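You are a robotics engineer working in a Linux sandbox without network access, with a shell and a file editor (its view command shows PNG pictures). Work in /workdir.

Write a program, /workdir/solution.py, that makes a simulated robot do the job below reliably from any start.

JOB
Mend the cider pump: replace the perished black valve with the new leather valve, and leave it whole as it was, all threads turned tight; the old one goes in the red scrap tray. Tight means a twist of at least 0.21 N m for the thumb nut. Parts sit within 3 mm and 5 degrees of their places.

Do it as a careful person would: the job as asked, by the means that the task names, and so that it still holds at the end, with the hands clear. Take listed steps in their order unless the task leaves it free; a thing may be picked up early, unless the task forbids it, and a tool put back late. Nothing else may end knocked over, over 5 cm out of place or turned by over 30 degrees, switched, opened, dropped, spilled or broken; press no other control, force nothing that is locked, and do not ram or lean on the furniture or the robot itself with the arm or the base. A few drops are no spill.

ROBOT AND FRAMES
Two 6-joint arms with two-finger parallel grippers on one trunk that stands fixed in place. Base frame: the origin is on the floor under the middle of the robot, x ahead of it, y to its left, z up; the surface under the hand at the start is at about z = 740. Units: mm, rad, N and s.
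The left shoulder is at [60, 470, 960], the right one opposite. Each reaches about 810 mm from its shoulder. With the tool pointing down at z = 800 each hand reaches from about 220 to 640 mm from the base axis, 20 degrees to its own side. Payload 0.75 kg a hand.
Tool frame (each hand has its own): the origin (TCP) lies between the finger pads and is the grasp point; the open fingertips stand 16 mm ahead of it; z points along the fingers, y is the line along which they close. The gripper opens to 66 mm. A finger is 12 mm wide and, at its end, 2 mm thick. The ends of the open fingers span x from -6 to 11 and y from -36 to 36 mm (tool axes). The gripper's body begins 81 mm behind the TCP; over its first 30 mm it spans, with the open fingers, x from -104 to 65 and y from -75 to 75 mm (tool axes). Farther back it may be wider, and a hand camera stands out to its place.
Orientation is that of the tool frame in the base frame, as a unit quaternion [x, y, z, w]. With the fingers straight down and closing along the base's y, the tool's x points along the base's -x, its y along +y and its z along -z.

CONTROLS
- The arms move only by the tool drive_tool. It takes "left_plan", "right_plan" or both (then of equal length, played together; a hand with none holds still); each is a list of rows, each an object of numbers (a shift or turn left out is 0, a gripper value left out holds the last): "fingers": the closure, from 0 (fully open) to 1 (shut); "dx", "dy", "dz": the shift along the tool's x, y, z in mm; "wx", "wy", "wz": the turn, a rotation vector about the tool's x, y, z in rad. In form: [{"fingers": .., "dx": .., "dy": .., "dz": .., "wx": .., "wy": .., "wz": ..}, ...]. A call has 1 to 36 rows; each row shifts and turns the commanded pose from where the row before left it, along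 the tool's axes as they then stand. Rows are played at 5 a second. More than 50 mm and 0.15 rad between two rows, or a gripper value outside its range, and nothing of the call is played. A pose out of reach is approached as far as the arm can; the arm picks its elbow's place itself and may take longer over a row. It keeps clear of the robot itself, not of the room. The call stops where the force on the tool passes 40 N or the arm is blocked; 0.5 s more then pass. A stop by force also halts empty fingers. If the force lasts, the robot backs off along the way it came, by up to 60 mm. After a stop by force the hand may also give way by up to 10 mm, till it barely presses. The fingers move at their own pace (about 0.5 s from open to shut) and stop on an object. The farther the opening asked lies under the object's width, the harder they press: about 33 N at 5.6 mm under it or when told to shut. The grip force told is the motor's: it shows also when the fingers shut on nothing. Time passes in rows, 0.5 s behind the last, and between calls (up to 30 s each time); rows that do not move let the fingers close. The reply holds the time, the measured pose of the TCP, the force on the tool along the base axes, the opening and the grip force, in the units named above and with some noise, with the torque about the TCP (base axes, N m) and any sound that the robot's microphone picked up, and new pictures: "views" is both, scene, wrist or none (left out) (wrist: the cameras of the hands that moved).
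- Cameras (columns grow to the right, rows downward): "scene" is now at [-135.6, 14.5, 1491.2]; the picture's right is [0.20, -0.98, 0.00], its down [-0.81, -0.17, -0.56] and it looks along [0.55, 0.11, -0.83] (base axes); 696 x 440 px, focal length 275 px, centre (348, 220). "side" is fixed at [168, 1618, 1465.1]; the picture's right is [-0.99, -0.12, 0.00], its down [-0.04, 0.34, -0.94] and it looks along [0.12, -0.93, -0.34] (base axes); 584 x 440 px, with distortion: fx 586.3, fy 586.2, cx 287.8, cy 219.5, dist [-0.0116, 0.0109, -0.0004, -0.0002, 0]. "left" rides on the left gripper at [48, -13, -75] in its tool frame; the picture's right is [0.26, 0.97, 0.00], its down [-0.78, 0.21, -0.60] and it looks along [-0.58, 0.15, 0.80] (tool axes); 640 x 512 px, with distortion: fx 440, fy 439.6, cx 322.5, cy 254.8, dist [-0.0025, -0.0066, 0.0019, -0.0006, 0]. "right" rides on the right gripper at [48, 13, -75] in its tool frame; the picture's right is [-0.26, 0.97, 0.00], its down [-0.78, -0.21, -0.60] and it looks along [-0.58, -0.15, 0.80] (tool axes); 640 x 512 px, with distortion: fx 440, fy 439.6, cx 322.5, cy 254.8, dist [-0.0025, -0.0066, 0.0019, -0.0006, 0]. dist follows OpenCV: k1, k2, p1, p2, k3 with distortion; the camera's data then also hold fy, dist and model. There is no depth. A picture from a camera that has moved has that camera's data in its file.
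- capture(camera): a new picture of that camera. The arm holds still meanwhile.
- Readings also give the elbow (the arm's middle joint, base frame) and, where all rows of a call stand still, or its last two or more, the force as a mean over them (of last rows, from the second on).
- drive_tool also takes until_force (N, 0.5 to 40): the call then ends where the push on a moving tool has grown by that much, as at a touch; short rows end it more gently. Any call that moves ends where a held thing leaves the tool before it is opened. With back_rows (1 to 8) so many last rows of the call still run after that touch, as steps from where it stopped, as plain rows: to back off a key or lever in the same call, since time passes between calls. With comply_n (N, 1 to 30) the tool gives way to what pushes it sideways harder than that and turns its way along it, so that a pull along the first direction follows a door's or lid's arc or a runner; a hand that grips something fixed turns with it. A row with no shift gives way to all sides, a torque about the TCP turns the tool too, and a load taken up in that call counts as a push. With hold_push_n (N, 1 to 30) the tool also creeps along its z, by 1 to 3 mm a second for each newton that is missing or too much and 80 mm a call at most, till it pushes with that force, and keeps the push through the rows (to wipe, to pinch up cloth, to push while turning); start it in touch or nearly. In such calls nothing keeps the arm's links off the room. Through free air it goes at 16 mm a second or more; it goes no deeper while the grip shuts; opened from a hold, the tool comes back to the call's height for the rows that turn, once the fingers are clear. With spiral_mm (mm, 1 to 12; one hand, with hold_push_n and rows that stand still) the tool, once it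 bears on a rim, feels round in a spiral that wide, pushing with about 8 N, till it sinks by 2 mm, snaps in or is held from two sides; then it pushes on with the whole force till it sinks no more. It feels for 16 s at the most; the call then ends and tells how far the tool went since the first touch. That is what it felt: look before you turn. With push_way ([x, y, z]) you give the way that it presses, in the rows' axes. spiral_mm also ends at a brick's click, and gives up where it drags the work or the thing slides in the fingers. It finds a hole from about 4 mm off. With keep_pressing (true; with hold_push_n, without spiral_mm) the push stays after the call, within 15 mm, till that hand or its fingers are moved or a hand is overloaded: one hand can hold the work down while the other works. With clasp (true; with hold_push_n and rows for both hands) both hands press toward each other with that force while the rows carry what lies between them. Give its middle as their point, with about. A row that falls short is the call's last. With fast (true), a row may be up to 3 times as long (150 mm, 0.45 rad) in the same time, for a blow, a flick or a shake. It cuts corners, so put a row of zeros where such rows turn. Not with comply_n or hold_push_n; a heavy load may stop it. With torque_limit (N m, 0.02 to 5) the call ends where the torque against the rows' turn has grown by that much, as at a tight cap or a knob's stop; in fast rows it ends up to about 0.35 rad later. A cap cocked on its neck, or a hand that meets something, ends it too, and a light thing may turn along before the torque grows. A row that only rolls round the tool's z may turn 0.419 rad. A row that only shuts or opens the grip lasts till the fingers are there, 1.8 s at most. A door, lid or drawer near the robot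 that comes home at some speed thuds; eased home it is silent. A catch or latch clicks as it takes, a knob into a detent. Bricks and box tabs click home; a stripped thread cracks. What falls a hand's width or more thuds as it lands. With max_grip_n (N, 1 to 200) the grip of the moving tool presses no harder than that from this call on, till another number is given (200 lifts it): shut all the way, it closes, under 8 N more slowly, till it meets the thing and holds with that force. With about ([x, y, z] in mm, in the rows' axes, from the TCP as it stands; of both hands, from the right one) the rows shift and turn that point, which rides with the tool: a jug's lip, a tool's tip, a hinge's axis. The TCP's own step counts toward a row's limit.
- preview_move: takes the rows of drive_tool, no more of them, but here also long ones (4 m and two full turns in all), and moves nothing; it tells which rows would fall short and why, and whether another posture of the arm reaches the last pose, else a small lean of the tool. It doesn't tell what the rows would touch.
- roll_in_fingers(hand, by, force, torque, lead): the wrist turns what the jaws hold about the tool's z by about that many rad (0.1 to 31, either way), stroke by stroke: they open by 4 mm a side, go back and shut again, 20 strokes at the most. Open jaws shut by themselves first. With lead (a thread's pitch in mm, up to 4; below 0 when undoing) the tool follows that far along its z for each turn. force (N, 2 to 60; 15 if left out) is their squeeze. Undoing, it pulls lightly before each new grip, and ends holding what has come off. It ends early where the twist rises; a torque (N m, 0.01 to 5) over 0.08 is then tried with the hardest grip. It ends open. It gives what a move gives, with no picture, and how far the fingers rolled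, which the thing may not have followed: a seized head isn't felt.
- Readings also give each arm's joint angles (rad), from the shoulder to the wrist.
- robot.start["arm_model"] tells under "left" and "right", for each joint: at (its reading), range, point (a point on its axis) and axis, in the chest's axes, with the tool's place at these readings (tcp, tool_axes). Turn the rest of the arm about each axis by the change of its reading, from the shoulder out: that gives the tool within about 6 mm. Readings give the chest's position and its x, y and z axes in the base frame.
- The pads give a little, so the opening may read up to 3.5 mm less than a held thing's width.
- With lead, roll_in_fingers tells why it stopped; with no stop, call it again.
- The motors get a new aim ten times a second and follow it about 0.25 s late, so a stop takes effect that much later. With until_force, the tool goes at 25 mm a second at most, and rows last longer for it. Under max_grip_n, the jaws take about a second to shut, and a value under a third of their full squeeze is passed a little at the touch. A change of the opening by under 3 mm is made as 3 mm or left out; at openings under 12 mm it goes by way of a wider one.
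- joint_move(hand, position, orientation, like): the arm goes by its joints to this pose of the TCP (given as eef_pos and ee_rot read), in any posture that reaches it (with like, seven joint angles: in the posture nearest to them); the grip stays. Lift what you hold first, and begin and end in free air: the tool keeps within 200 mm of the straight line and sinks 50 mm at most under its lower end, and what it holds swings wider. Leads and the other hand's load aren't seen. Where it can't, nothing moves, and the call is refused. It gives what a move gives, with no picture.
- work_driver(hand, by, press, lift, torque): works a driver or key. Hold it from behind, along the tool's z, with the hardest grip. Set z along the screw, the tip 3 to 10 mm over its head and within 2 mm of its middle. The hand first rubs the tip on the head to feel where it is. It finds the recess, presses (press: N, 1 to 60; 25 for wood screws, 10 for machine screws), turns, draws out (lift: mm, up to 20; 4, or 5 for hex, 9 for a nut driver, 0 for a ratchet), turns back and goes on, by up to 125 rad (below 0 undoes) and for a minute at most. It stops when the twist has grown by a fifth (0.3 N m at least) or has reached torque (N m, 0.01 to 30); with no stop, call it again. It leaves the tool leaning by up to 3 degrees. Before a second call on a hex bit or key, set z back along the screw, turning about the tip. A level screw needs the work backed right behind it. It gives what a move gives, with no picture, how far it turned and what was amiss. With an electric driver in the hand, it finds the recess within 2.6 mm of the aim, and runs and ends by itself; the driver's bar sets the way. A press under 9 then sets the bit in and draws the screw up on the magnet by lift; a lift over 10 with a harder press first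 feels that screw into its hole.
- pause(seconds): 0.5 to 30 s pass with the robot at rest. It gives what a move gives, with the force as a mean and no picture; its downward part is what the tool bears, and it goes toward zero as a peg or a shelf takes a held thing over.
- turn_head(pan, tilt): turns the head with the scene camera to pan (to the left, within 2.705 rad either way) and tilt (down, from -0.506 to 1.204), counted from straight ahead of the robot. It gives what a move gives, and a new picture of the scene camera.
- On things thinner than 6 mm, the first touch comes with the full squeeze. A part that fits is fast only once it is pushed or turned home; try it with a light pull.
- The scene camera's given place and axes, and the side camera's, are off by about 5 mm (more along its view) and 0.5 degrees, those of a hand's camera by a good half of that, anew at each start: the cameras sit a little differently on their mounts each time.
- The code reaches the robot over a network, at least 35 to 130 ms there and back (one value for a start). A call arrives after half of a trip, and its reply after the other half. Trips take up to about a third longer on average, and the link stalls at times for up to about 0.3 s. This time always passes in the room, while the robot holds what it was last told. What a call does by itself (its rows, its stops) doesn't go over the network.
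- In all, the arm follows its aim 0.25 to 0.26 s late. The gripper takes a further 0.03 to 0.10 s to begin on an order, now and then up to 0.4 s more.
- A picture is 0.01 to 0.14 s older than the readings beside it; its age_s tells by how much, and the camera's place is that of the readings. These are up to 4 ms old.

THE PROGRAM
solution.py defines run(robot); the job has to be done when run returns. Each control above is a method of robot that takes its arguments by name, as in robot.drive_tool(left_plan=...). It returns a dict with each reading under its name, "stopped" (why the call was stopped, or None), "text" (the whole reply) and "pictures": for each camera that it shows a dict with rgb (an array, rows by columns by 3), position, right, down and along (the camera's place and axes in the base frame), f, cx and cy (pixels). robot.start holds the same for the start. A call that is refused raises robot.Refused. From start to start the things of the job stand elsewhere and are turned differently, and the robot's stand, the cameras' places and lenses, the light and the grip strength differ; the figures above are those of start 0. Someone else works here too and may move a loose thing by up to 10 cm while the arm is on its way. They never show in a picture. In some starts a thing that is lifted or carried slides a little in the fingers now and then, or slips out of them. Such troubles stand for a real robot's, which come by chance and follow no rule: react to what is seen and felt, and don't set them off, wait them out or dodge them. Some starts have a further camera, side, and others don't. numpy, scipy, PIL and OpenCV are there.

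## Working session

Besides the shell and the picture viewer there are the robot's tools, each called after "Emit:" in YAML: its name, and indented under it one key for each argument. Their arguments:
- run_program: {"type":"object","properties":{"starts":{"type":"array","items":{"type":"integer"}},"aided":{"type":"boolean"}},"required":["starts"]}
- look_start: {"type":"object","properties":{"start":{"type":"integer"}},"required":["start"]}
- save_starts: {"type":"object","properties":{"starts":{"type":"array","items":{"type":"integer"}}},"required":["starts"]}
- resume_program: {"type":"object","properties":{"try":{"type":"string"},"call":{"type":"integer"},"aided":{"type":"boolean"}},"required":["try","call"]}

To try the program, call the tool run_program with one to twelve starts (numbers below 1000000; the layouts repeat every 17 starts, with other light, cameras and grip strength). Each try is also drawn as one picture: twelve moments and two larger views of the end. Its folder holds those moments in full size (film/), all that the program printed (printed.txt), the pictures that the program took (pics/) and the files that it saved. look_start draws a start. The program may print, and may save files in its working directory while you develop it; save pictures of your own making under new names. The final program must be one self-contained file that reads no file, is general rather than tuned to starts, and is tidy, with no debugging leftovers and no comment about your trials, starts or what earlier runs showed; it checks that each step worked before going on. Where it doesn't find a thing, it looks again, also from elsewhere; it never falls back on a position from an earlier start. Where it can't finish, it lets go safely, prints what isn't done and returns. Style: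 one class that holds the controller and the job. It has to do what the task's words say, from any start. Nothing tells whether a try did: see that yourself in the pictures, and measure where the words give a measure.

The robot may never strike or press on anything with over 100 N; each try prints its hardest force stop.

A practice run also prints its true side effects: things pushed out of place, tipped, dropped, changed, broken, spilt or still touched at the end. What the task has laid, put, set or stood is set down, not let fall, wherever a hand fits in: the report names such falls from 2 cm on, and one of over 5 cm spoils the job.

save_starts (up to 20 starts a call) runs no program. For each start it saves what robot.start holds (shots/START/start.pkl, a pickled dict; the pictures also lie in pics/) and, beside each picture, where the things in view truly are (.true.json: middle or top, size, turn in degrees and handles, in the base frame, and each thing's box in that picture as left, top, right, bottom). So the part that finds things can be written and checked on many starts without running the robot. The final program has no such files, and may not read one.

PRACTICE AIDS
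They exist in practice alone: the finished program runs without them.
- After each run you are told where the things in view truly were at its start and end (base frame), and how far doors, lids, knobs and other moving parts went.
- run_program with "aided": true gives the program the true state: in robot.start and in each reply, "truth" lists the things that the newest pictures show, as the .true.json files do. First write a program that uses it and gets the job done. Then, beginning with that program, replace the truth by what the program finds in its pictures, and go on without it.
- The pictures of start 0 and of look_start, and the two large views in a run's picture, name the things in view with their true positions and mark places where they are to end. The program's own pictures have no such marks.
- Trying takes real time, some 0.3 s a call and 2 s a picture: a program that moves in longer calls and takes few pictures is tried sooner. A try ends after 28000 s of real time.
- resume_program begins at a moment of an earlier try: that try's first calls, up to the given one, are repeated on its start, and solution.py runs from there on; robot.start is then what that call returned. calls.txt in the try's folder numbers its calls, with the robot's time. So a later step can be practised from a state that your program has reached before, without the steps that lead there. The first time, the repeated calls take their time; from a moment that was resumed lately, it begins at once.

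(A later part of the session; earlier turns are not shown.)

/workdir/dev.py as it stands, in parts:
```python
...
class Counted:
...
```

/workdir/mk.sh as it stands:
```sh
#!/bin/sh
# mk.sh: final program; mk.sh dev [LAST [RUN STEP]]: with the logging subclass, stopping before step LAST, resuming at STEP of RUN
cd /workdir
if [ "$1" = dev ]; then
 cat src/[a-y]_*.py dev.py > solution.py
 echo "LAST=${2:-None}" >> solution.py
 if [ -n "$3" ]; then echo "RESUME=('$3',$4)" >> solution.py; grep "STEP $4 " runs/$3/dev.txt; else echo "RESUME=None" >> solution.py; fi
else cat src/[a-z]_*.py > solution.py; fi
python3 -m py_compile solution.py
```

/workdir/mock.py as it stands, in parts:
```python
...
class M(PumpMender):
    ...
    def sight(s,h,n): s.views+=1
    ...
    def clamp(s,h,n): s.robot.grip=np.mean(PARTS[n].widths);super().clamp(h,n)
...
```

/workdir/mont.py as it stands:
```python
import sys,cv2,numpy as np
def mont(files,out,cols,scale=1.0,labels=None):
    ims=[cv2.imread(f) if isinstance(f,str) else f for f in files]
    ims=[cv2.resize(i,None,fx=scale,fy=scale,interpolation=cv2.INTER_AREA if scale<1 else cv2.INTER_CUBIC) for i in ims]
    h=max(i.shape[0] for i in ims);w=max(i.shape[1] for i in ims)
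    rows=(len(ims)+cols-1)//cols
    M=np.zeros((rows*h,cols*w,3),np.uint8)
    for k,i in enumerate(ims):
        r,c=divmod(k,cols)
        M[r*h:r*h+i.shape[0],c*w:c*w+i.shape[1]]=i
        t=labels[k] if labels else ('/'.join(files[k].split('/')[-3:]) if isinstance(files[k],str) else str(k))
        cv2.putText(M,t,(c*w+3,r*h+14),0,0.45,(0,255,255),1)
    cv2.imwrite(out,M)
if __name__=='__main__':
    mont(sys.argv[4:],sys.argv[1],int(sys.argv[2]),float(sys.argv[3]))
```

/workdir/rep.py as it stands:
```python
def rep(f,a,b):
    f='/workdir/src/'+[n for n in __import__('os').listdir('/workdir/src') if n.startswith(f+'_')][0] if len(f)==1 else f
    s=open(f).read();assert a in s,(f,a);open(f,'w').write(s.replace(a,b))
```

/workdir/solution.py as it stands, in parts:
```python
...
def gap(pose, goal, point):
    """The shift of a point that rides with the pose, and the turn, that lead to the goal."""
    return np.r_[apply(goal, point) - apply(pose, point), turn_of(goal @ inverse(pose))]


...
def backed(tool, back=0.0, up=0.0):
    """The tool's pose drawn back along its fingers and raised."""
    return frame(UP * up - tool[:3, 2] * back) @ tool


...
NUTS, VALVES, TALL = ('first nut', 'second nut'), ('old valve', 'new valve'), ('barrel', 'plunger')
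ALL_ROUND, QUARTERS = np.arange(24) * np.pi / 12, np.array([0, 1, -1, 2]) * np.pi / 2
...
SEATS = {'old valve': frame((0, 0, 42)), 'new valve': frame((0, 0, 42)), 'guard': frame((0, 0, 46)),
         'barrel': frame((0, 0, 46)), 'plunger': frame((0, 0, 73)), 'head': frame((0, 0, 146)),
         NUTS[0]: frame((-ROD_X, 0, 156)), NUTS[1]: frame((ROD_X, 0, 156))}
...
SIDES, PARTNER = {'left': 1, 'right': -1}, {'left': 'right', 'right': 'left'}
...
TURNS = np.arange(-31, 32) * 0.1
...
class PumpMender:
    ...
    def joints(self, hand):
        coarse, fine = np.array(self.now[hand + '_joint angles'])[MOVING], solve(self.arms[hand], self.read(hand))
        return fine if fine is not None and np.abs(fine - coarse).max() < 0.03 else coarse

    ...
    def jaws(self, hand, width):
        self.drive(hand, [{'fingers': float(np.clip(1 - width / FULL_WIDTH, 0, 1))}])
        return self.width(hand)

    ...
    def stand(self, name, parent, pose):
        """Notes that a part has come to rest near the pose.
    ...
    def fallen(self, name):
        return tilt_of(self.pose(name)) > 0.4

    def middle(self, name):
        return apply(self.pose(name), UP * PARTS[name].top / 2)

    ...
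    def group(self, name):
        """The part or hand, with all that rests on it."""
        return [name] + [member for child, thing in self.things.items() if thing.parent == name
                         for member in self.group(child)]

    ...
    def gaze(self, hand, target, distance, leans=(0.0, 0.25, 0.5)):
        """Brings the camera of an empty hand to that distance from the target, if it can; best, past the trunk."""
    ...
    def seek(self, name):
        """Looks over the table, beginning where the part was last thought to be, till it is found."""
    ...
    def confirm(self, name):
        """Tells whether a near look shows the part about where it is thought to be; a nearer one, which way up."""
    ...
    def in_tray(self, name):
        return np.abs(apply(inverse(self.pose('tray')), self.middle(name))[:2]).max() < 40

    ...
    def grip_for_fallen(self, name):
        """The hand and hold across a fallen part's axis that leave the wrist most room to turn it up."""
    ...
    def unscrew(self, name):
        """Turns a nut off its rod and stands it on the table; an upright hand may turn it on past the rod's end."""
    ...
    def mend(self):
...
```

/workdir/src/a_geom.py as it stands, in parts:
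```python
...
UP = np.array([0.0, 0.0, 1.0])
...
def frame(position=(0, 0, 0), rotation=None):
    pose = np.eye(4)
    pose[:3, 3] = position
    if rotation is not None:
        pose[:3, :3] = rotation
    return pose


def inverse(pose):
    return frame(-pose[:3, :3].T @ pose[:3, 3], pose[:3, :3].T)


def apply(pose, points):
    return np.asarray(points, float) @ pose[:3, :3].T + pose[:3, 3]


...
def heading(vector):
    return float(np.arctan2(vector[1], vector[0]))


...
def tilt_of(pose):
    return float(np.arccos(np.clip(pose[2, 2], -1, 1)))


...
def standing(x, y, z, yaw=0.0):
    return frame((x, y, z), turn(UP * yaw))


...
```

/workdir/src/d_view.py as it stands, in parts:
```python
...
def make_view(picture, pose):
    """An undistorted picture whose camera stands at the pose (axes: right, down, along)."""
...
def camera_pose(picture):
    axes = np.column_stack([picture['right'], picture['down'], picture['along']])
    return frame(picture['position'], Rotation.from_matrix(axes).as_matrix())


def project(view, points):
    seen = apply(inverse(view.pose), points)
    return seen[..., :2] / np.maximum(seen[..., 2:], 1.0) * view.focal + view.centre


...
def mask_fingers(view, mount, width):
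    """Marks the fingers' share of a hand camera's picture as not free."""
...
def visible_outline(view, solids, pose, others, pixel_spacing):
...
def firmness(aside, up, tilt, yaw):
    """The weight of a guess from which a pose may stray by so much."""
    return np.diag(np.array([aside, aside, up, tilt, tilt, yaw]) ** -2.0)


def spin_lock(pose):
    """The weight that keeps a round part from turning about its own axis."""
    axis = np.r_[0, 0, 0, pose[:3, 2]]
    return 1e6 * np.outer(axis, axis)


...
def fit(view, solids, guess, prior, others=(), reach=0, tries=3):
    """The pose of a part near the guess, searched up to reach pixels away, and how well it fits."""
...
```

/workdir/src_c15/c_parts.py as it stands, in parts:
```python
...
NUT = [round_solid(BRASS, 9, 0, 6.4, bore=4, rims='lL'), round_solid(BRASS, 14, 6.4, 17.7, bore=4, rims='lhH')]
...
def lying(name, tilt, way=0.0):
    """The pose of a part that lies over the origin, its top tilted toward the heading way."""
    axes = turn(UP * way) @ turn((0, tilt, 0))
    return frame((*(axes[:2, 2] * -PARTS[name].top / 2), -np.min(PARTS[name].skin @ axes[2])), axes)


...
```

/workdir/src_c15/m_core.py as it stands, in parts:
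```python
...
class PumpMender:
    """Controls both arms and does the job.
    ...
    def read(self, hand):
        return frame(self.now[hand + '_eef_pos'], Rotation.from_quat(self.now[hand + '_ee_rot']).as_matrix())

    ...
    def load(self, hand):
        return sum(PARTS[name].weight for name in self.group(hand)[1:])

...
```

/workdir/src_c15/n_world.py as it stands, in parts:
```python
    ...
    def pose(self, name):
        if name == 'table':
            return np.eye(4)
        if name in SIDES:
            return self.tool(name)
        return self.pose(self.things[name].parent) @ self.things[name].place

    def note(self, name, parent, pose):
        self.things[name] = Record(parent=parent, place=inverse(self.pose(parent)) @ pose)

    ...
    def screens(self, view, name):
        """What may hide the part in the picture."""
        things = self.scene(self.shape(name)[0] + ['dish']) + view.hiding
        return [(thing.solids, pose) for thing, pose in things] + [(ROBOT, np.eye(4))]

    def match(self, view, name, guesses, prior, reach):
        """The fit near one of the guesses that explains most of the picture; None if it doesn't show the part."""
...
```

View /workdir/runs/047_start226/film.png

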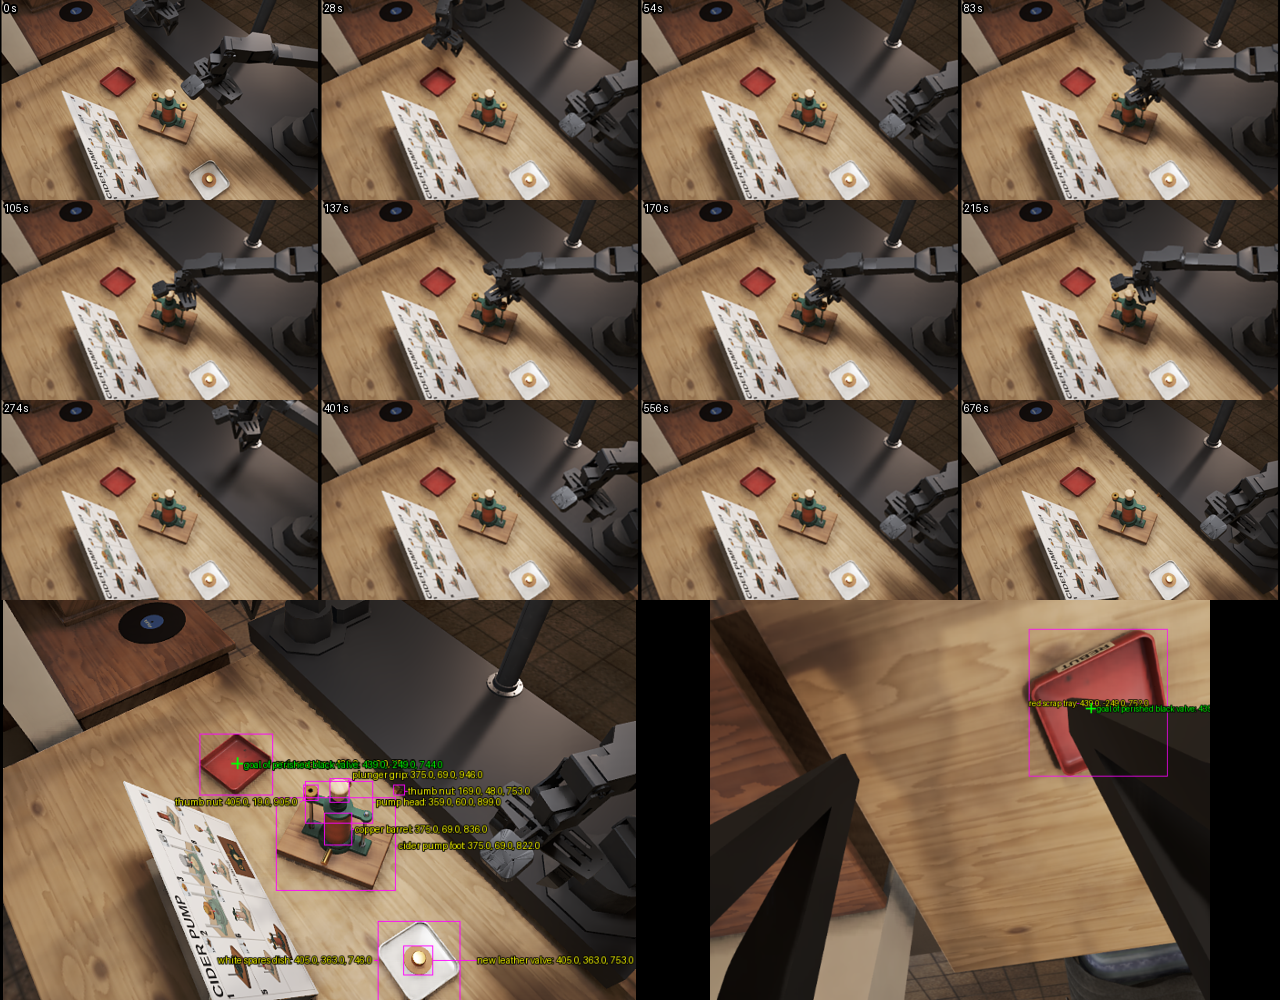

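View /workdir/runs/047_start230/film.png

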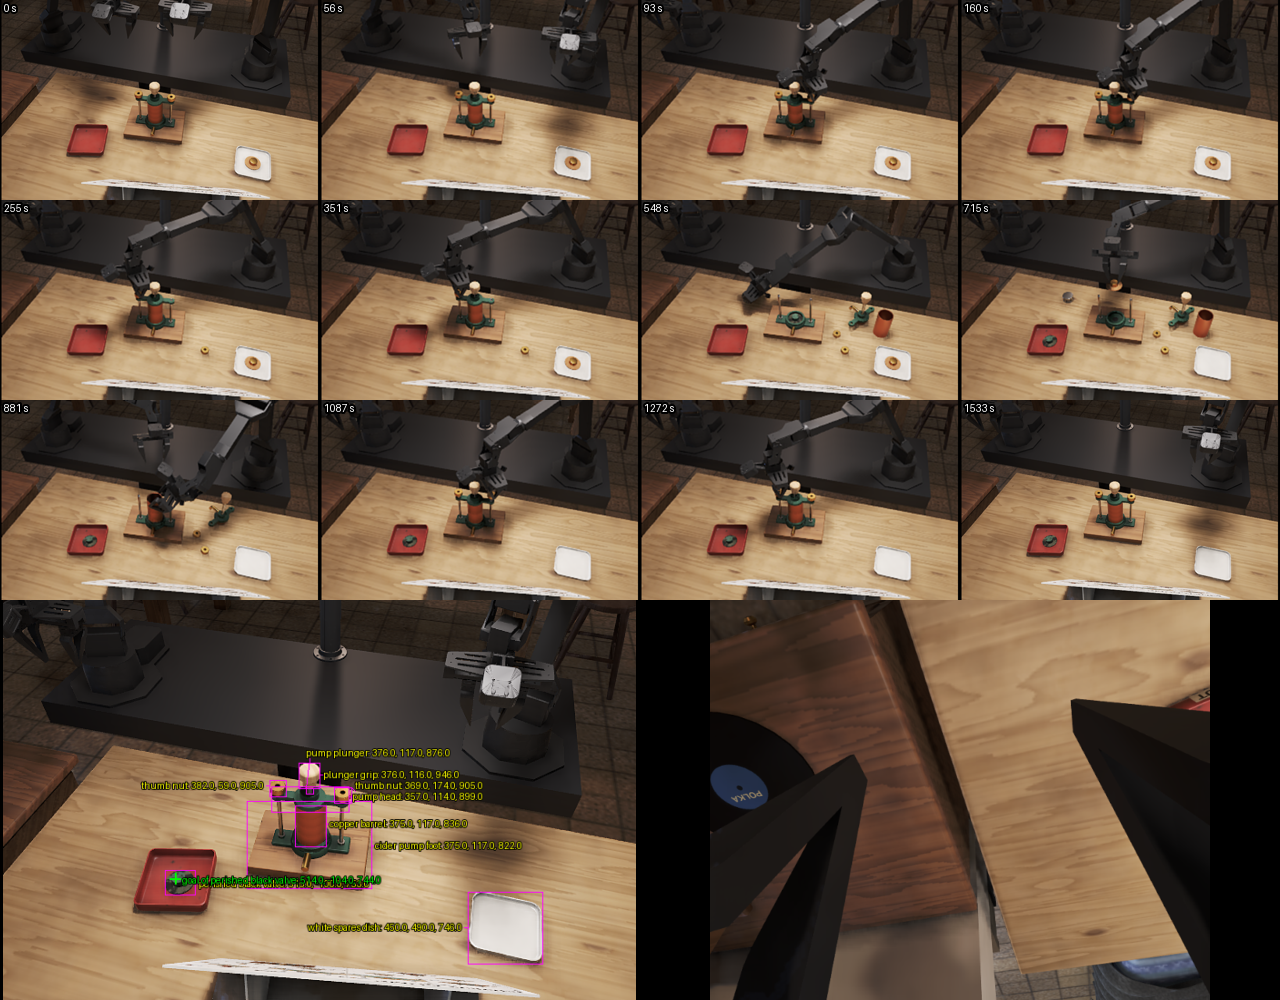

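```bash
cd /workdir && python3 - <<'EOF'
import cv2,numpy as np,glob
fs=[f'runs/047_start226/pics/{n}_left.png' for n in (132,145,150,153,156,158)]
ims=[cv2.putText(cv2.resize(cv2.imread(f),None,fx=.66,fy=.66),f[-12:-4],(4,16),0,.55,(0,255,255),1) for f in fs]
cv2.imwrite('v/c.png',np.vstack([np.hstack(ims[:3]),np.hstack(ims[3:])]))
EOF
sed -n '108,123p' runs/047_start226/calls.txt; ls runs/047_start226/film; cat runs/047_start234/printed.txt | head -3; ls runs/047_start234
```

```text
108 205.7 s drive_tool
109 207.1 s drive_tool
110 209.7 s drive_tool
111 211.1 s drive_tool
112 212.1 s drive_tool
113 213.1 s drive_tool
114 214.2 s drive_tool
115 215.2 s drive_tool
116 215.3 s capture
117 219.1 s drive_tool
118 220.8 s drive_tool
119 222.0 s drive_tool
120 224.2 s drive_tool
121 224.3 s capture
122 226.6 s drive_tool
123 226.7 s capture
00_0s.png
01_28s.png
02_54s.png
03_83s.png
04_105s.png
05_137s.png
06_170s.png
07_215s.png
08_274s.png
09_401s.png
10_556s.png
11_676s.png
Done: find the parts
Done: take off the first nut
Done: take off the second nut
calls.txt
film
film.png
pics
printed.txt
solution.py
```

View /workdir/v/c.png

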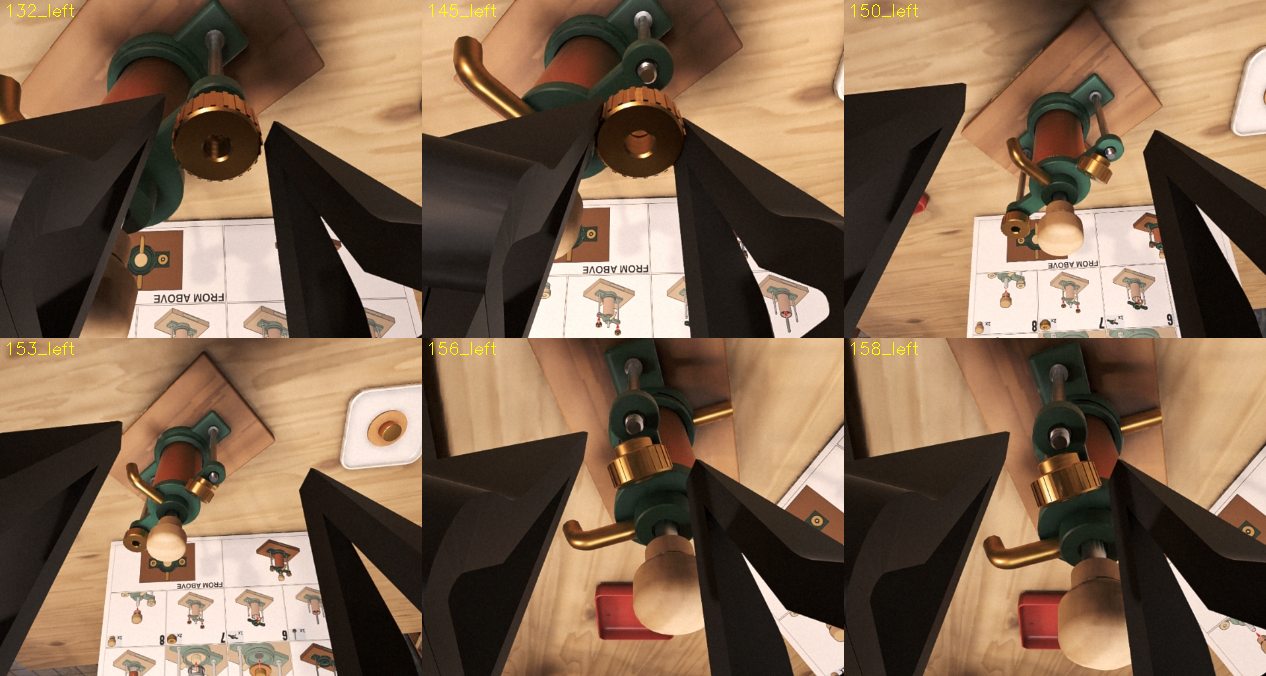

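View /workdir/runs/047_start234/film.png

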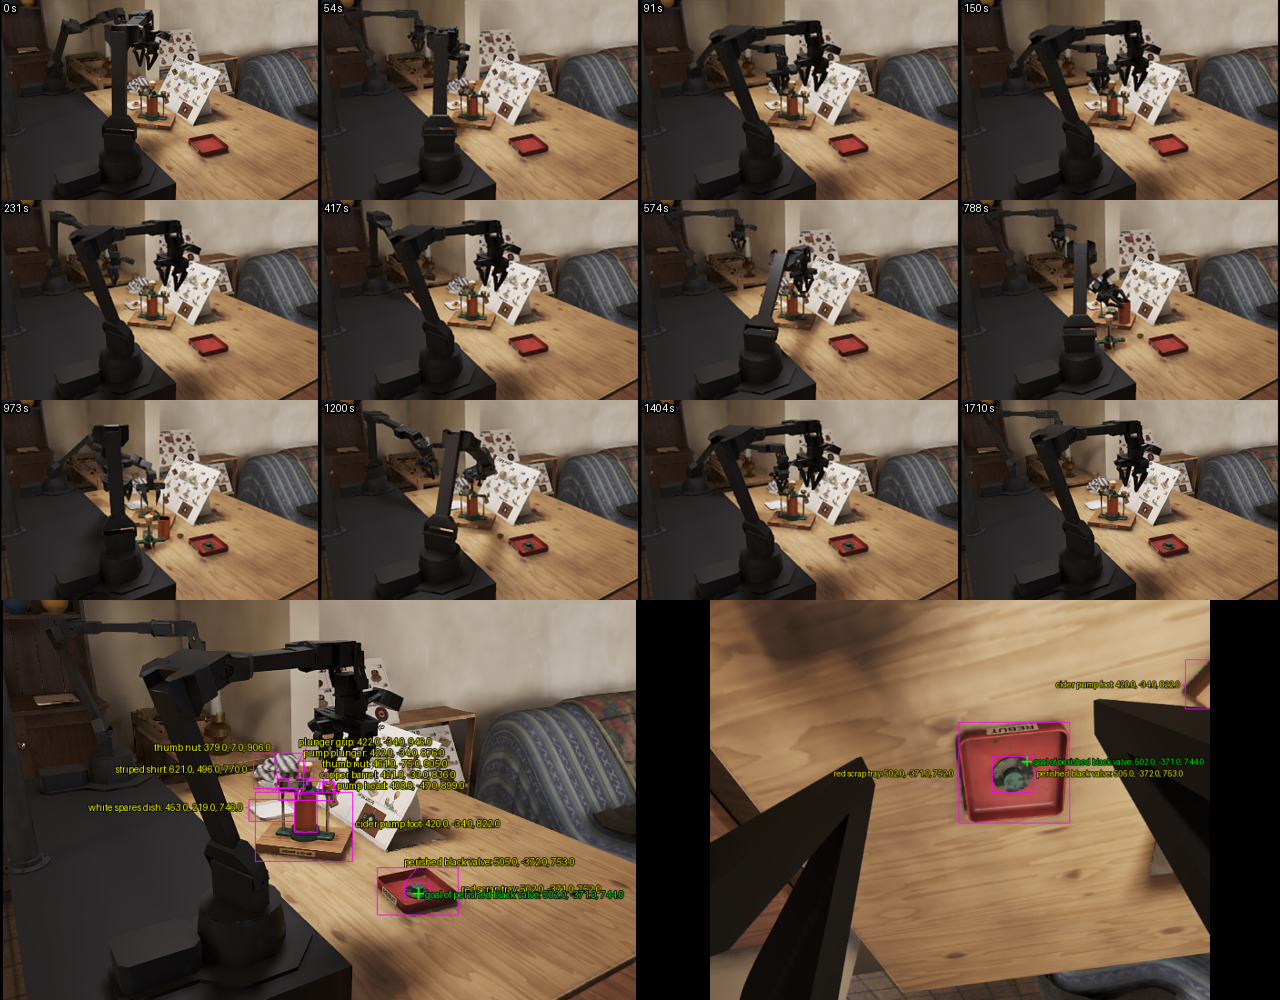

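```bash
cd /workdir && cat dbg.py | head -40; cat runs/047_start226/pics/150_left.json; echo; python3 - <<'EOF'
import json,glob
for f in sorted(glob.glob('/workdir/runs/047_start226/pics/1[4-8]*json')):
    j=json.load(open(f));print(f[-16:],j['position'],j['along'])
EOF
echo; grep -h -B1 -A6 "RECOVER .* nut" runs/04[45]*/dev.txt | cut -c1-150 | head -70
```

```text
import pickle,json,glob,sys,os,time
for _f in sorted(glob.glob('/workdir/src/[a-l]_*.py')): exec(open(_f).read())
from mont import mont
np.set_printoptions(suppress=True,linewidth=200,precision=2)
def readpose(r,h): return frame(r[h+'_eef_pos'],Rotation.from_quat(r[h+'_ee_rot']).as_matrix())
def draw(v,items,sc=1,gam=0.7,sp=4):
    im=cv2.resize((255*(v.rgb[...,::-1]/255.)**gam).astype(np.uint8),None,fx=sc,fy=sc,interpolation=cv2.INTER_CUBIC)
    fr=cv2.resize(v.free.astype(np.uint8),None,fx=sc,fy=sc,interpolation=cv2.INTER_NEAREST)==0
    im[...,0][fr]=np.minimum(im[...,0][fr].astype(int)+50,255)
    for k,(S,M) in enumerate(items):
        P,T=visible_outline(v,S,M,[it for j,it in enumerate(items) if j!=k],sp)
        for p in (project(v,apply(M,P))+0.5)*sc-0.5: cv2.circle(im,tuple(int(c*16) for c in p),12,[(255,0,255),(0,255,0),(255,255,0),(0,0,255)][k%4],-1,cv2.LINE_AA,4)
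    return im
{"position": [210.0, 106.1, 1100.3], "right": [0.1717, 0.9843, 0.0411], "down": [0.8006, -0.1638, 0.5765], "along": [0.5741, -0.066, -0.8161], "f": 440.0, "cx": 322.5, "cy": 254.8, "fy": 439.6, "dist": [-0.0025, -0.0066, 0.0019, -0.0006, 0], "model": "radial", "age_s": 0.034}
cs/145_left.json [308.6, 124.8, 1029.0] [0.5711, -0.0553, -0.819]
cs/150_left.json [210.0, 106.1, 1100.3] [0.5741, -0.066, -0.8161]
cs/153_left.json [206.1, 149.4, 1146.1] [0.5707, -0.0578, -0.8191]
cs/156_left.json [339.7, 170.7, 1028.9] [0.1436, -0.5453, -0.8259]
cs/158_left.json [339.2, 171.3, 1015.9] [0.136, -0.5428, -0.8288]
cs/168_left.json [209.8, 106.8, 1098.5] [0.5767, -0.0538, -0.8152]
cs/170_left.json [205.0, 149.4, 1145.2] [0.5723, -0.0563, -0.8182]
cs/173_left.json [117.7, 164.7, 1167.1] [0.5797, -0.0449, -0.8136]
cs/176_left.json [69.6, 126.9, 1165.8] [0.5814, -0.0988, -0.8076]
cs/179_left.json [288.9, 123.8, 1026.5] [0.5724, -0.0288, -0.8195]
cs/181_left.json [232.1, 94.9, 1167.5] [0.5833, -0.0207, -0.8119]
s/185_right.json [59.3, -123.0, 1165.5] [0.5841, 0.2117, -0.7836]
s/188_right.json [223.9, -91.2, 1166.1] [0.6106, 0.1315, -0.7809]

  #628 STOP stopped in row 4 (left hand): the held thing left the tool; the commanded pose is now the measured one
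  #628 t989 RECOVER first nut ['lution.py", line 976, in drive', 'y", line 1137, in notice_slips']
  #631 t996 went left [349.7 204.1 905.8] off [ 1.2 -0.9  0.2] 5s
  #632 t996 v103 first nut ok q0.85 c0.75 n69 d [470.9 203.7 746.4] tilt 89.8 
  #632 t996 discover first nut 180 True tilt 1.57
  #633 t1007 went left [420.  208.4 813.4] off [-0.8  0.7  1.4] 10s
  #634 t1007 v104 first nut ok q0.76 c0.63 n112 d [468.6 202.6 751. ] tilt 90.4 
  #634 t1007 discover first nut 40 True tilt 1.57
--
  #658 t1038 v109 first nut BAD q0.50 c0.23 n172 d [ 0.3  1.5 -0.3] tilt 49.1 
  #658 t1038 RECOVER first nut ['lution.py", line 976, in drive', 'y", line 1137, in notice_slips']
  #661 t1045 went left [341.3 198.5 910. ] off [ 0.4 -0.4  0.5] 4s
  #662 t1045 v110 first nut ok q0.91 c0.76 n55 d [442.6 204.3 739. ] tilt 0.3 
  #662 t1045 discover first nut 180 True tilt 0.00
  #663 t1056 went left [383.4 207.4 814.8] off [-0.6  1.1  0.3] 11s
  #664 t1056 v111 first nut ok q0.90 c0.65 n81 d [442.2 202.7 739.7] tilt 0.7 
  #664 t1056 discover first nut 40 True tilt 0.00
--
  #1039 t1548 settle x8 [ -1.1  -5.4 -14.3] [-0.4  2.3 -0.2]
  #1039 t1548 RECOVER second nut ['on.py", line 1831, in recentre', 'tion.py", line 1613, in centre']
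  #1043 t1556 went right [ 277.3  -95.7 1025.3] off [-4.   1.8 -8.4] 5s
  #1044 t1556 v132 foot ok q0.81 c0.75 n894 d [0.1 0.5 1.9] tilt 0.4 
  #1045 t1558 went right [ 331.9 -135.8 1066.2] off [-0.8  0.8 -7.3] 2s
  #1046 t1558 v133 foot ok q0.84 c0.74 n663 d [-0.8 -1.  -0.6] tilt 0.3 
  #1046 t1558 v133 second nut ok q0.89 c0.66 n57 d [-1.5 -0.1 -0.1] tilt 0.0 
  #1046 t1558 turning False right span 1.1 lean 0.00
--
  #1437 t2092 settle x8 [ 0.1 -1.   8.3] [-0.7 -0.9  0. ]
  #1437 t2092 RECOVER second nut ['on.py", line 1831, in recentre', 'tion.py", line 1613, in centre']
  #1441 t2102 went left [ 276.7   93.9 1031.4] off [ 1.1 -1.7 -1. ] 8s
  #1442 t2102 v195 foot ok q0.85 c0.66 n846 d [ 0.4 -0.3  0. ] tilt 0.0 
  #1443 t2105 went left [ 346.2   79.3 1076.4] off [ 0.2  0.4 -2.9] 3s
  #1444 t2105 v196 foot ok q0.79 c0.65 n576 d [ 0.4  1.1 -0.5] tilt 0.2 
  #1444 t2105 v196 second nut ok q0.93 c0.83 n58 d [-0.5 -0.2  0.1] tilt 0.0 
  #1444 t2105 turning False left span 0.8 lean 0.04
--
  #1098 STOP stopped in row 1 (left hand): the held thing left the tool; the commanded pose is now the measured one
  #1098 t1424 RECOVER first nut ['lution.py", line 985, in drive', 'y", line 1151, in notice_slips']
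  #1101 t1429 went left [313.3 237.7 907.3] off [ 1.5  0.8 -0.5] 2s
  #1102 t1429 v168 first nut ok q0.83 c0.81 n58 d [406.6 234.7 741.6] tilt 0.4 
  #1102 t1429 discover first nut 180 True tilt 0.00
  #1103 t1439 went left [338.8 220.5 807.1] off [ 0.7 -1.   0.1] 9s
  #1104 t1439 v169 first nut ok q0.84 c0.73 n92 d [407.2 234.4 740.7] tilt 2.5 
  #1104 t1439 discover first nut 40 True tilt 0.00
--
  #648 STOP stopped in row 2 (right hand): the held thing left the tool; the commanded pose is now the measured one
  #648 t993 RECOVER second nut ['lution.py", line 985, in drive', 'y", line 1151, in notice_slips']
  #651 t1000 went right [ 234.8  -64.5 1027. ] off [-0.6  0.1  0.8] 4s
  #652 t1000 v108 foot ok q0.77 c0.73 n848 d [ 0.8 -3.3 -0.3] tilt 0.5 
  #653 t1002 went right [ 267.2 -109.7 1074.2] off [ 0.7 -0.   1.5] 2s
  #654 t1002 v109 foot ok q0.75 c0.67 n639 d [0.8 0.6 0.3] tilt 0.3 
  #654 t1002 v109 second nut ok q0.90 c0.71 n58 d [-4.9 -3.5 -0.2] tilt 0.0 
Done: start the second nut on its rod
--
  #820 t1251 settle x8 [-5.2  4.4 -0.8] [ 0.2 -0.4  1.1]
  #820 t1251 RECOVER second nut ['on.py", line 1856, in recentre', 'tion.py", line 1626, in centre']
  #823 t1259 went right [ 236.1  -66.  1027. ] off [-11.6   3.4  -0.2] 5s
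  #824 t1259 v123 foot ok q0.77 c0.67 n889 d [0.3 2.7 0.8] tilt 0.5 
  #825 t1261 went right [ 269.1 -110.9 1072.6] off [-3.4  1.6 -1.5] 2s
  #826 t1261 v124 foot ok q0.75 c0.71 n699 d [0.8 1.7 0.6] tilt 0.1 
  #826 t1261 v124 second nut ok q0.90 c0.75 n58 d [-4.9 -4.  -0.3] tilt 0.0 
  #826 t1261 turning False right span 1.2 lean 0.00
--
  #850 t1289 settle x8 [ -0.6  -1.4 -14.5] [-0.6  1.1 -0.1]
  #850 t1289 RECOVER second nut ['on.py", line 1617, in approach', 'tion.py", line 1626, in centre']
  #853 t1296 went right [ 237.8  -65.4 1027. ] off [-3.5  0.8 -5.1] 5s
  #854 t1296 v127 foot ok q0.76 c0.69 n903 d [1.9 0.9 0.2] tilt 0.1 
  #855 t1298 went right [ 271.5 -110.1 1072.6] off [-0.4  0.3 -0.4] 2s
  #856 t1298 v128 foot ok q0.72 c0.72 n668 d [ 1.7 -0.   0. ] tilt 0.4 
  #856 t1298 v128 second nut ok q0.88 c0.74 n58 d [-4.7 -4.1 -0.3] tilt 0.0 
```

Emit:
save_starts:
  starts: [226]

```text
shots/226: start.pkl, pics/000_scene.true.json, pics/000_right.true.json, pics/000_left.true.json, pics/000_side.true.json
```

```bash
cd /workdir && cat > t82.py <<'EOF'
import pickle,json,glob,sys,time
exec(''.join(open(f).read() for f in sorted(glob.glob('/workdir/src/[a-y]_*.py'))))
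from mont import mont
np.set_printoptions(suppress=True,linewidth=200,precision=1)
S=pickle.load(open('shots/226/start.pkl','rb'))
class R: start=S
m=PumpMender(R);m.note('foot','table',standing(375,69,740,np.radians(-59)))
nominal=inverse(m.read('left'))@camera_pose(S['pictures']['left'])
def load(n,w):
    p=json.load(open(f'runs/047_start226/pics/{n}_left.json'));p['rgb']=cv2.imread(f'runs/047_start226/pics/{n}_left.png')[...,::-1]
    v=make_view(p,camera_pose(p)@inverse(nominal)@m.mounts['left']);mask_fingers(v,m.mounts['left'],w);v.hiding=[]
    global off
    v.pose=off@v.pose
    for reach in (75,150,21):
        s=m.match(v,'foot',[m.pose('foot')],firmness(25,25,.1,.1),reach)
        if s: d=m.pose('foot')@inverse(s.pose);v.pose=d@v.pose;off=d@off;break
    print(n,'foot',s and (round(s.quality,2),s.count));return v
off=np.eye(4)
def draw(v,items,sp=4):
    im=(255*(v.rgb[...,::-1]/255.)**.7).astype(np.uint8).copy()
    for k,(S,M) in enumerate(items):
        P,T=visible_outline(v,S,M,[],sp)
        for p in project(v,apply(M,P)): cv2.circle(im,tuple(int(c*16) for c in p),12,[(255,0,255),(0,255,0),(255,255,0),(0,0,255)][k%4],-1,cv2.LINE_AA,4)
    return im
if __name__=='__main__':
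    N='first nut';m.things[N].place=frame((-58,0,162.35));ims=[]
    for n,w in ((150,66),(153,66),(156,38),(158,38)):
        v=load(n,w);oth=m.screens(v,N);g=m.pose(N);items=[]
        for prior,reach in ((firmness(3,1,.005,.1),27),(firmness(15,12,.04,.1),90)):
            s=fit(v,NUT,g,prior+spin_lock(g),oth,reach);print('  upright q%.2f c%.2f n%d'%(s.quality,s.colour,s.count),(inverse(m.pose('foot'))@s.pose)[:3,3],'tilt %.0f'%np.degrees(tilt_of(s.pose)))
        items.append((NUT,s.pose));res=[]
        for tilt in (.6,.91,1.2,1.57):
            for way in (0,.6,-.6,1.2,-1.2):
                G=m.pose('foot')@frame((-44,0,156))@lying(N,tilt,way)
                s=fit(v,NUT,G,firmness(6,4,.2,.3)+spin_lock(G),oth,27);res.append(s)
        for s in sorted(res,key=lambda s:-s.quality)[:3]:
            P=inverse(m.pose('foot'))@s.pose;print('  tilted q%.2f c%.2f n%d'%(s.quality,s.colour,s.count),P[:3,3],'mid',apply(P,UP*12),'tilt %.0f way %.0f'%(np.degrees(tilt_of(P)),np.degrees(heading(P[:3,2]))))
        items.append((NUT,max(res,key=lambda s:s.quality).pose));c=project(v,g[:3,3]).astype(int)
        ims.append(cv2.resize(draw(v,items)[max(0,c[1]-110):c[1]+110,max(0,c[0]-110):c[0]+110],(440,440)))
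    cv2.imwrite('v/c.png',np.vstack([np.hstack(ims[:2]),np.hstack(ims[2:])]))
EOF
OMP_NUM_THREADS=1 python3 t82.py
```

```text
150 foot (0.82, 777)
  upright q0.34 c0.27 n64 [-56.   -0.4 162.4] tilt 0
  upright q0.71 c0.03 n64 [-18.4 -20.6 182.3] tilt 1
  tilted q0.91 c0.56 n76 [-50.1  -2.3 161.5] mid [-40.5  -1.  168.7] tilt 53 way 8
  tilted q0.88 c0.57 n77 [-50.4  -2.5 162.2] mid [-40.7  -1.3 169.3] tilt 54 way 7
  tilted q0.87 c0.56 n76 [-50.5  -2.9 162.6] mid [-40.9  -1.6 169.6] tilt 54 way 8
153 foot (0.86, 674)
  upright q0.44 c0.17 n58 [-62.7  -8.3 161.7] tilt 0
  upright q0.58 c0.15 n54 [-58.1  -2.5 147.5] tilt 0
  tilted q0.92 c0.55 n67 [-52.4  -4.5 164.1] mid [-42.3  -2.5 170.2] tilt 59 way 11
  tilted q0.92 c0.54 n67 [-51.4  -3.6 162. ] mid [-41.3  -1.7 168.2] tilt 59 way 11
  tilted q0.89 c0.49 n65 [-49.8  -2.9 161.5] mid [-40.4  -1.4 168.8] tilt 52 way 9
156 foot (0.7, 545)
  upright q0.51 c0.28 n112 [-55.7   6.7 162.1] tilt 0
  upright q0.51 c0.29 n113 [-55.3   6.5 163.5] tilt 1
  tilted q0.83 c0.75 n130 [-49.4  -4.  158.8] mid [-39.4  -3.2 165.3] tilt 57 way 5
  tilted q0.81 c0.69 n133 [-50.8  -4.1 162.9] mid [-41.1  -3.1 170. ] tilt 54 way 6
  tilted q0.78 c0.71 n133 [-50.5  -5.1 161.9] mid [-40.8  -3.3 168.6] tilt 56 way 11
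158 foot (0.73, 596)
  upright q0.56 c0.31 n114 [-55.5   6.6 161.7] tilt 0
  upright q0.63 c0.32 n112 [-54.6   6.8 160.1] tilt 1
  tilted q0.92 c0.73 n145 [-48.9  -3.8 159.7] mid [-39.   -3.1 166.4] tilt 56 way 4
  tilted q0.91 c0.74 n144 [-48.5  -3.9 159.1] mid [-38.6  -3.2 165.8] tilt 56 way 4
  tilted q0.61 c0.53 n138 [-50.5   7.5 163.4] mid [-46.2  -3.8 163.5] tilt 89 way -69
```

View /workdir/v/c.png

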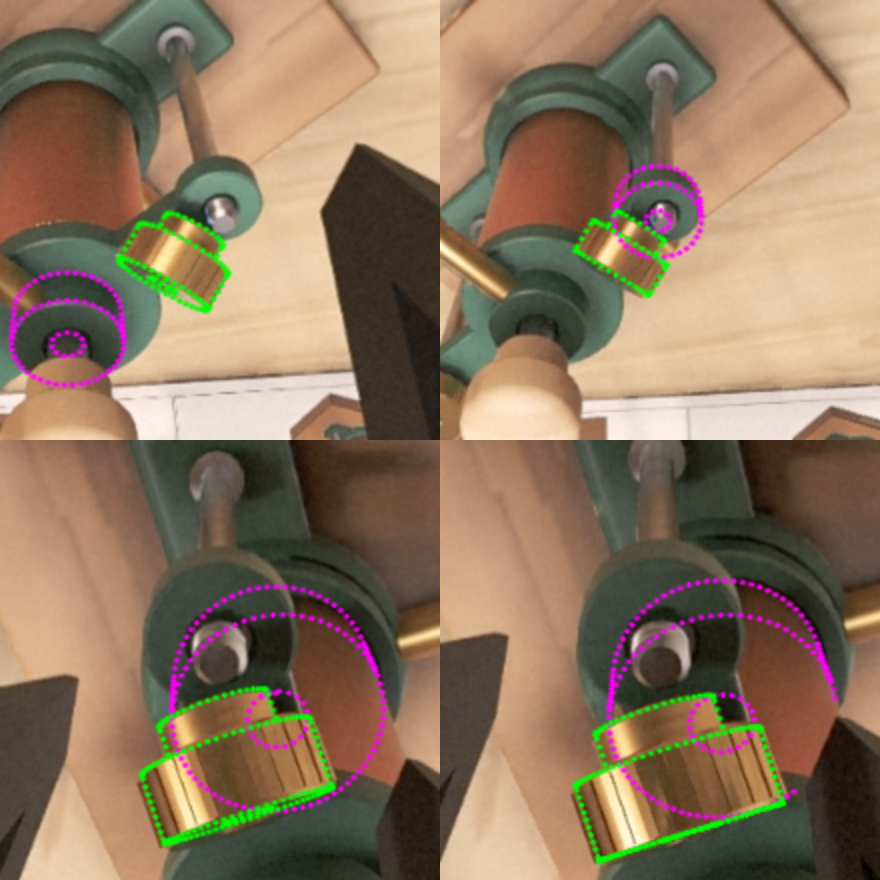

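```bash
cd /workdir && python3 - <<'EOF'
from rep import rep
rep('n','''    def locate(self, name):
        """Makes sure where a part is, and first the pump, if it should be on that; a fallen part is stood up."""
        for member in dict.fromkeys(['foot'] * (name in self.group('foot')) + [name]):
            if not self.confirm(member):
                self.seek(member)
        if self.fallen(name) and not (name == 'old valve' and self.in_tray(name)):
''','''    def lies_on_head(self, name):
        """Looks whether a nut that was last near its rod has fallen onto the head; if so, notes it there as loose."""
        seat = self.pose('foot') @ SEATS[name]
        if np.linalg.norm((self.pose(name) - seat)[:2, 3]) > 60:
            return False
        hand = 'left' if seat[1, 3] >= 0 else 'right'
        self.gaze(hand, seat[:3, 3], 260)
        view, inward = self.sight(hand, 'foot'), heading(-SEATS[name][:3, 3])
        seat = self.pose('foot') @ SEATS[name] @ standing(0, 0, 0, inward)
        guesses = [backed(seat, up=4)] + [seat @ frame((17, 0, 0)) @ lying(name, *perch) for perch in PERCHES]
        seen = self.match(view, name, guesses, firmness(6, 4, 0.15, 0.3), 24)
        if seen is None or seen.quality < 0.72 or seen.colour < 0.3 or np.hypot(*gap(seat, seen.pose, UP * 12)[:2]) < 9:
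            return False
        self.stand(name, 'table', seen.pose)
        return True

    def locate(self, name):
        """Makes sure where a part is, and first the pump, if it should be on that; a fallen part is stood up."""
        if name in self.group('foot')[1:]:
            self.locate('foot')
        perched = name in NUTS and self.lies_on_head(name)
        if not perched and not self.confirm(name):
            self.seek(name)
        if perched or self.fallen(name) and not (name == 'old valve' and self.in_tray(name)):
''')
rep('m','''BACK_LEANS = (''','''# How a nut may lie on the head: its tilt, and the heading of its top from the way to the head's middle.
PERCHES = [(0, 0), (0.91, 0), (0.91, np.pi), (np.pi, 0)] + [(np.pi / 2, way) for way in QUARTERS]
BACK_LEANS = (''')
rep('o','''ways = TURNS if tilt > 3 else [heading(-source[2, :3])]''','''ways = [heading(-source[2, :3])] if 0.4 < tilt < 3 else TURNS''')
rep('p','''        self.things[name] = Record(parent=hand, place=place)
        self.handled.add(name)
''','''        self.things[name] = Record(parent=hand, place=place)
''')
rep('p','''    def clamp(self, hand, name):
        self.jaws(hand, 0)
''','''    def clamp(self, hand, name):
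        self.handled.add(name)
        self.jaws(hand, 0)
''')
EOF
cat > perch.py <<'EOF'

# ---- practice only: go on from the moment after the nut had slipped
class Perch(Dev):
    def __init__(s,robot):
        S=pickle.load(open('/workdir/shots/226/start.pkl','rb'))
        class R: start=S
        s.log=[];s.calls=[];s.marks={};s.first=0;s.nrec=22
        PumpMender.__init__(s,R)
        s.robot=Counted(robot);s.now=robot.start
        for h in SIDES:
            m=s.motors[h];m.aim=s.joints(h);m.pivot=s.read(h)[:3,3];m.fixed_at=m.aim;m.resting=h=='right'
        s.belief[-3:]=(375,69,np.radians(-59));s.note('foot','table',standing(375,69,740,np.radians(-59)))
        s.note('new valve','table',standing(405,363,744));s.note('dish','table',standing(405,363,740));s.note('tray','table',standing(439,-249,740,.2))
        s.things['first nut'].place=frame((-58,0,162.35));s.handled.add('first nut');s.go=0
    def after(s,n):
        if not s.go: s.go=1;raise LookupError(n)
        return s.unscrew(n)
    def steps(s): return [('perch',s.after,'first nut')]
def run(robot):
    import io,contextlib
    d=Perch(robot);buf=io.StringIO()
    try:
        with contextlib.redirect_stdout(buf):
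            try: d.mend()
            except Exception: print(traceback.format_exc())
    finally:
        t=buf.getvalue();open('dev.txt','w').write(t);pickle.dump(dict(log=d.log,marks=d.marks,calls=d.calls,arms=d.arms),open('log.pkl','wb'))
        print('\n'.join(l[:150] for l in t.split('\n') if 'went' not in l)[:5000])
EOF
cat > t83.py <<'EOF'
from mock import *
for i in range(17):
  for N in NUTS:
    m=M(i)
    for n in ('foot','tray','new valve'): m.note(n,'table',m.W[n])
    out=[]
    for perch in PERCHES:
        seat=m.pose('foot')@SEATS[N]@standing(0,0,0,heading(-SEATS[N][:3,3]))
        m.stand(N,'table',seat@frame((17,0,0))@lying(N,*perch))
        try: g=m.grip_for_fallen(N);T=m.pose(N)@g.hold;out.append('%s%.1f/%.1f'%(g.hand[0],np.arccos(min(1,-T[2,2])),g.merit))
        except RuntimeError: out.append('NONE')
    print(i,N[:3],out,flush=True)
EOF
timeout 100 env OMP_NUM_THREADS=1 python3 t83.py; sh mk.sh dev; cat perch.py >> solution.py; awk 'length>120{print FILENAME": "FNR}' src/*.py
```

```text
0 fir ['l0.7/1.0', 'r0.7/1.0', 'l0.7/1.0', 'l0.7/1.0', 'r0.7/1.0', 'NONE', 'NONE', 'l0.7/1.0']
0 sec ['r0.7/1.0', 'l0.7/1.0', 'r0.7/0.7', 'r0.7/1.0', 'l0.7/1.0', 'NONE', 'NONE', 'r0.7/0.7']
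1 fir ['l0.7/1.0', 'l0.0/1.0', 'l0.6/1.0', 'l0.7/1.0', 'l0.0/1.0', 'NONE', 'NONE', 'l0.6/1.0']
1 sec ['r0.7/1.0', 'l0.7/1.0', 'l0.3/1.0', 'r0.7/1.0', 'l0.7/1.0', 'NONE', 'NONE', 'l0.3/1.0']
2 fir ['l0.7/1.0', 'r0.7/1.0', 'l0.7/1.0', 'l0.7/1.0', 'r0.7/1.0', 'NONE', 'NONE', 'l0.7/1.0']
2 sec ['r0.7/1.0', 'l0.7/1.0', 'r0.7/0.9', 'r0.7/1.0', 'l0.7/1.0', 'NONE', 'NONE', 'r0.7/0.9']
3 fir ['l0.7/1.0', 'r0.7/1.0', 'r0.3/1.0', 'l0.7/1.0', 'r0.7/1.0', 'NONE', 'NONE', 'r0.3/1.0']
3 sec ['r0.7/1.0', 'r0.7/1.0', 'r0.6/1.0', 'r0.7/1.0', 'r0.7/1.0', 'NONE', 'NONE', 'r0.6/1.0']
4 fir ['l0.7/1.0', 'r0.7/1.0', 'l0.7/1.0', 'l0.7/1.0', 'r0.7/1.0', 'NONE', 'NONE', 'l0.7/1.0']
4 sec ['r0.7/1.0', 'l0.7/1.0', 'r0.7/1.0', 'r0.7/1.0', 'l0.7/1.0', 'NONE', 'NONE', 'r0.7/1.0']
5 fir ['l0.7/1.0', 'r0.7/0.8', 'l0.3/1.0', 'l0.7/1.0', 'r0.7/0.8', 'NONE', 'NONE', 'l0.3/1.0']
5 sec ['r0.7/1.0', 'l0.6/0.7', 'r0.7/1.0', 'r0.7/1.0', 'l0.6/0.9', 'NONE', 'NONE', 'r0.7/1.0']
6 fir ['l0.7/1.0', 'l0.3/1.0', 'l0.6/0.9', 'l0.7/1.0', 'l0.3/1.0', 'NONE', 'NONE', 'l0.6/0.9']
6 sec ['r0.7/1.0', 'l0.6/1.0', 'r0.6/1.0', 'r0.7/1.0', 'l0.6/1.0', 'NONE', 'NONE', 'r0.6/1.0']
7 fir ['l0.7/1.0', 'l0.7/1.0', 'l0.6/1.0', 'l0.7/1.0', 'l0.7/1.0', 'NONE', 'NONE', 'l0.6/1.0']
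7 sec ['r0.7/1.0', 'l0.7/1.0', 'l0.7/0.9', 'r0.7/1.0', 'l0.7/1.0', 'NONE', 'NONE', 'l0.7/0.9']
8 fir ['l0.7/1.0', 'r0.7/1.0', 'l0.7/1.0', 'l0.7/1.0', 'r0.7/1.0', 'NONE', 'NONE', 'l0.7/1.0']
8 sec ['r0.7/1.0', 'l0.7/1.0', 'r0.7/1.0', 'r0.7/1.0', 'l0.7/1.0', 'NONE', 'NONE', 'r0.7/1.0']
9 fir ['l0.7/1.0', 'l0.6/1.0', 'l0.7/1.0', 'l0.7/1.0', 'l0.6/1.0', 'NONE', 'NONE', 'l0.7/1.0']
9 sec ['r0.7/1.0', 'l0.7/1.0', 'r0.7/1.0', 'r0.7/1.0', 'l0.7/1.0', 'NONE', 'NONE', 'r0.7/1.0']
10 fir ['l0.7/1.0', 'r0.7/1.0', 'l0.7/1.0', 'l0.7/1.0', 'r0.7/1.0', 'NONE', 'NONE', 'l0.7/1.0']
10 sec ['r0.7/1.0', 'l0.7/1.0', 'r0.7/1.0', 'r0.7/1.0', 'l0.7/1.0', 'NONE', 'NONE', 'r0.7/1.0']
11 fir ['l0.7/1.0', 'l0.5/1.0', 'l0.7/1.0', 'l0.7/1.0', 'l0.5/1.0', 'NONE', 'NONE', 'l0.7/1.0']
11 sec ['r0.7/1.0', 'l0.7/0.9', 'r0.7/1.0', 'r0.7/1.0', 'l0.7/0.9', 'NONE', 'NONE', 'r0.7/1.0']
12 fir ['l0.7/1.0', 'r0.7/1.0', 'l0.6/0.8', 'l0.7/1.0', 'r0.7/1.0', 'NONE', 'NONE', 'l0.6/0.8']
12 sec ['r0.7/1.0', 'l0.6/0.8', 'r0.7/1.0', 'r0.7/1.0', 'l0.6/0.8', 'NONE', 'NONE', 'r0.7/1.0']
13 fir ['l0.7/1.0', 'r0.6/1.0', 'l0.6/1.0', 'l0.7/1.0', 'r0.6/1.0', 'NONE', 'NONE', 'l0.6/1.0']
13 sec ['r0.7/1.0', 'r0.7/0.8', 'r0.1/1.0', 'r0.7/1.0', 'r0.7/0.8', 'NONE', 'NONE', 'r0.2/1.0']
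14 fir ['l0.7/1.0', 'l0.3/1.0', 'l0.7/0.8', 'l0.7/1.0', 'l0.3/1.0', 'NONE', 'NONE', 'l0.7/0.8']
14 sec ['r0.7/1.0', 'l0.7/0.9', 'r0.7/1.0', 'r0.7/1.0', 'l0.7/0.9', 'NONE', 'NONE', 'r0.7/1.0']
15 fir ['l0.7/1.0', 'l0.7/1.0', 'l0.3/1.0', 'l0.7/1.0', 'l0.7/1.0', 'NONE', 'NONE', 'l0.3/1.0']
15 sec ['r0.7/1.0', 'l0.7/1.0', 'l0.4/1.0', 'r0.7/1.0', 'l0.7/1.0', 'NONE', 'NONE', 'l0.5/1.0']
16 fir ['l0.7/1.0', 'l0.7/1.0', 'l0.7/1.0', 'l0.7/1.0', 'l0.7/1.0', 'NONE', 'NONE', 'l0.7/1.0']
16 sec ['r0.7/1.0', 'l0.7/1.0', 'l0.7/1.0', 'r0.7/1.0', 'l0.7/1.0', 'NONE', 'NONE', 'l0.7/1.0']
```

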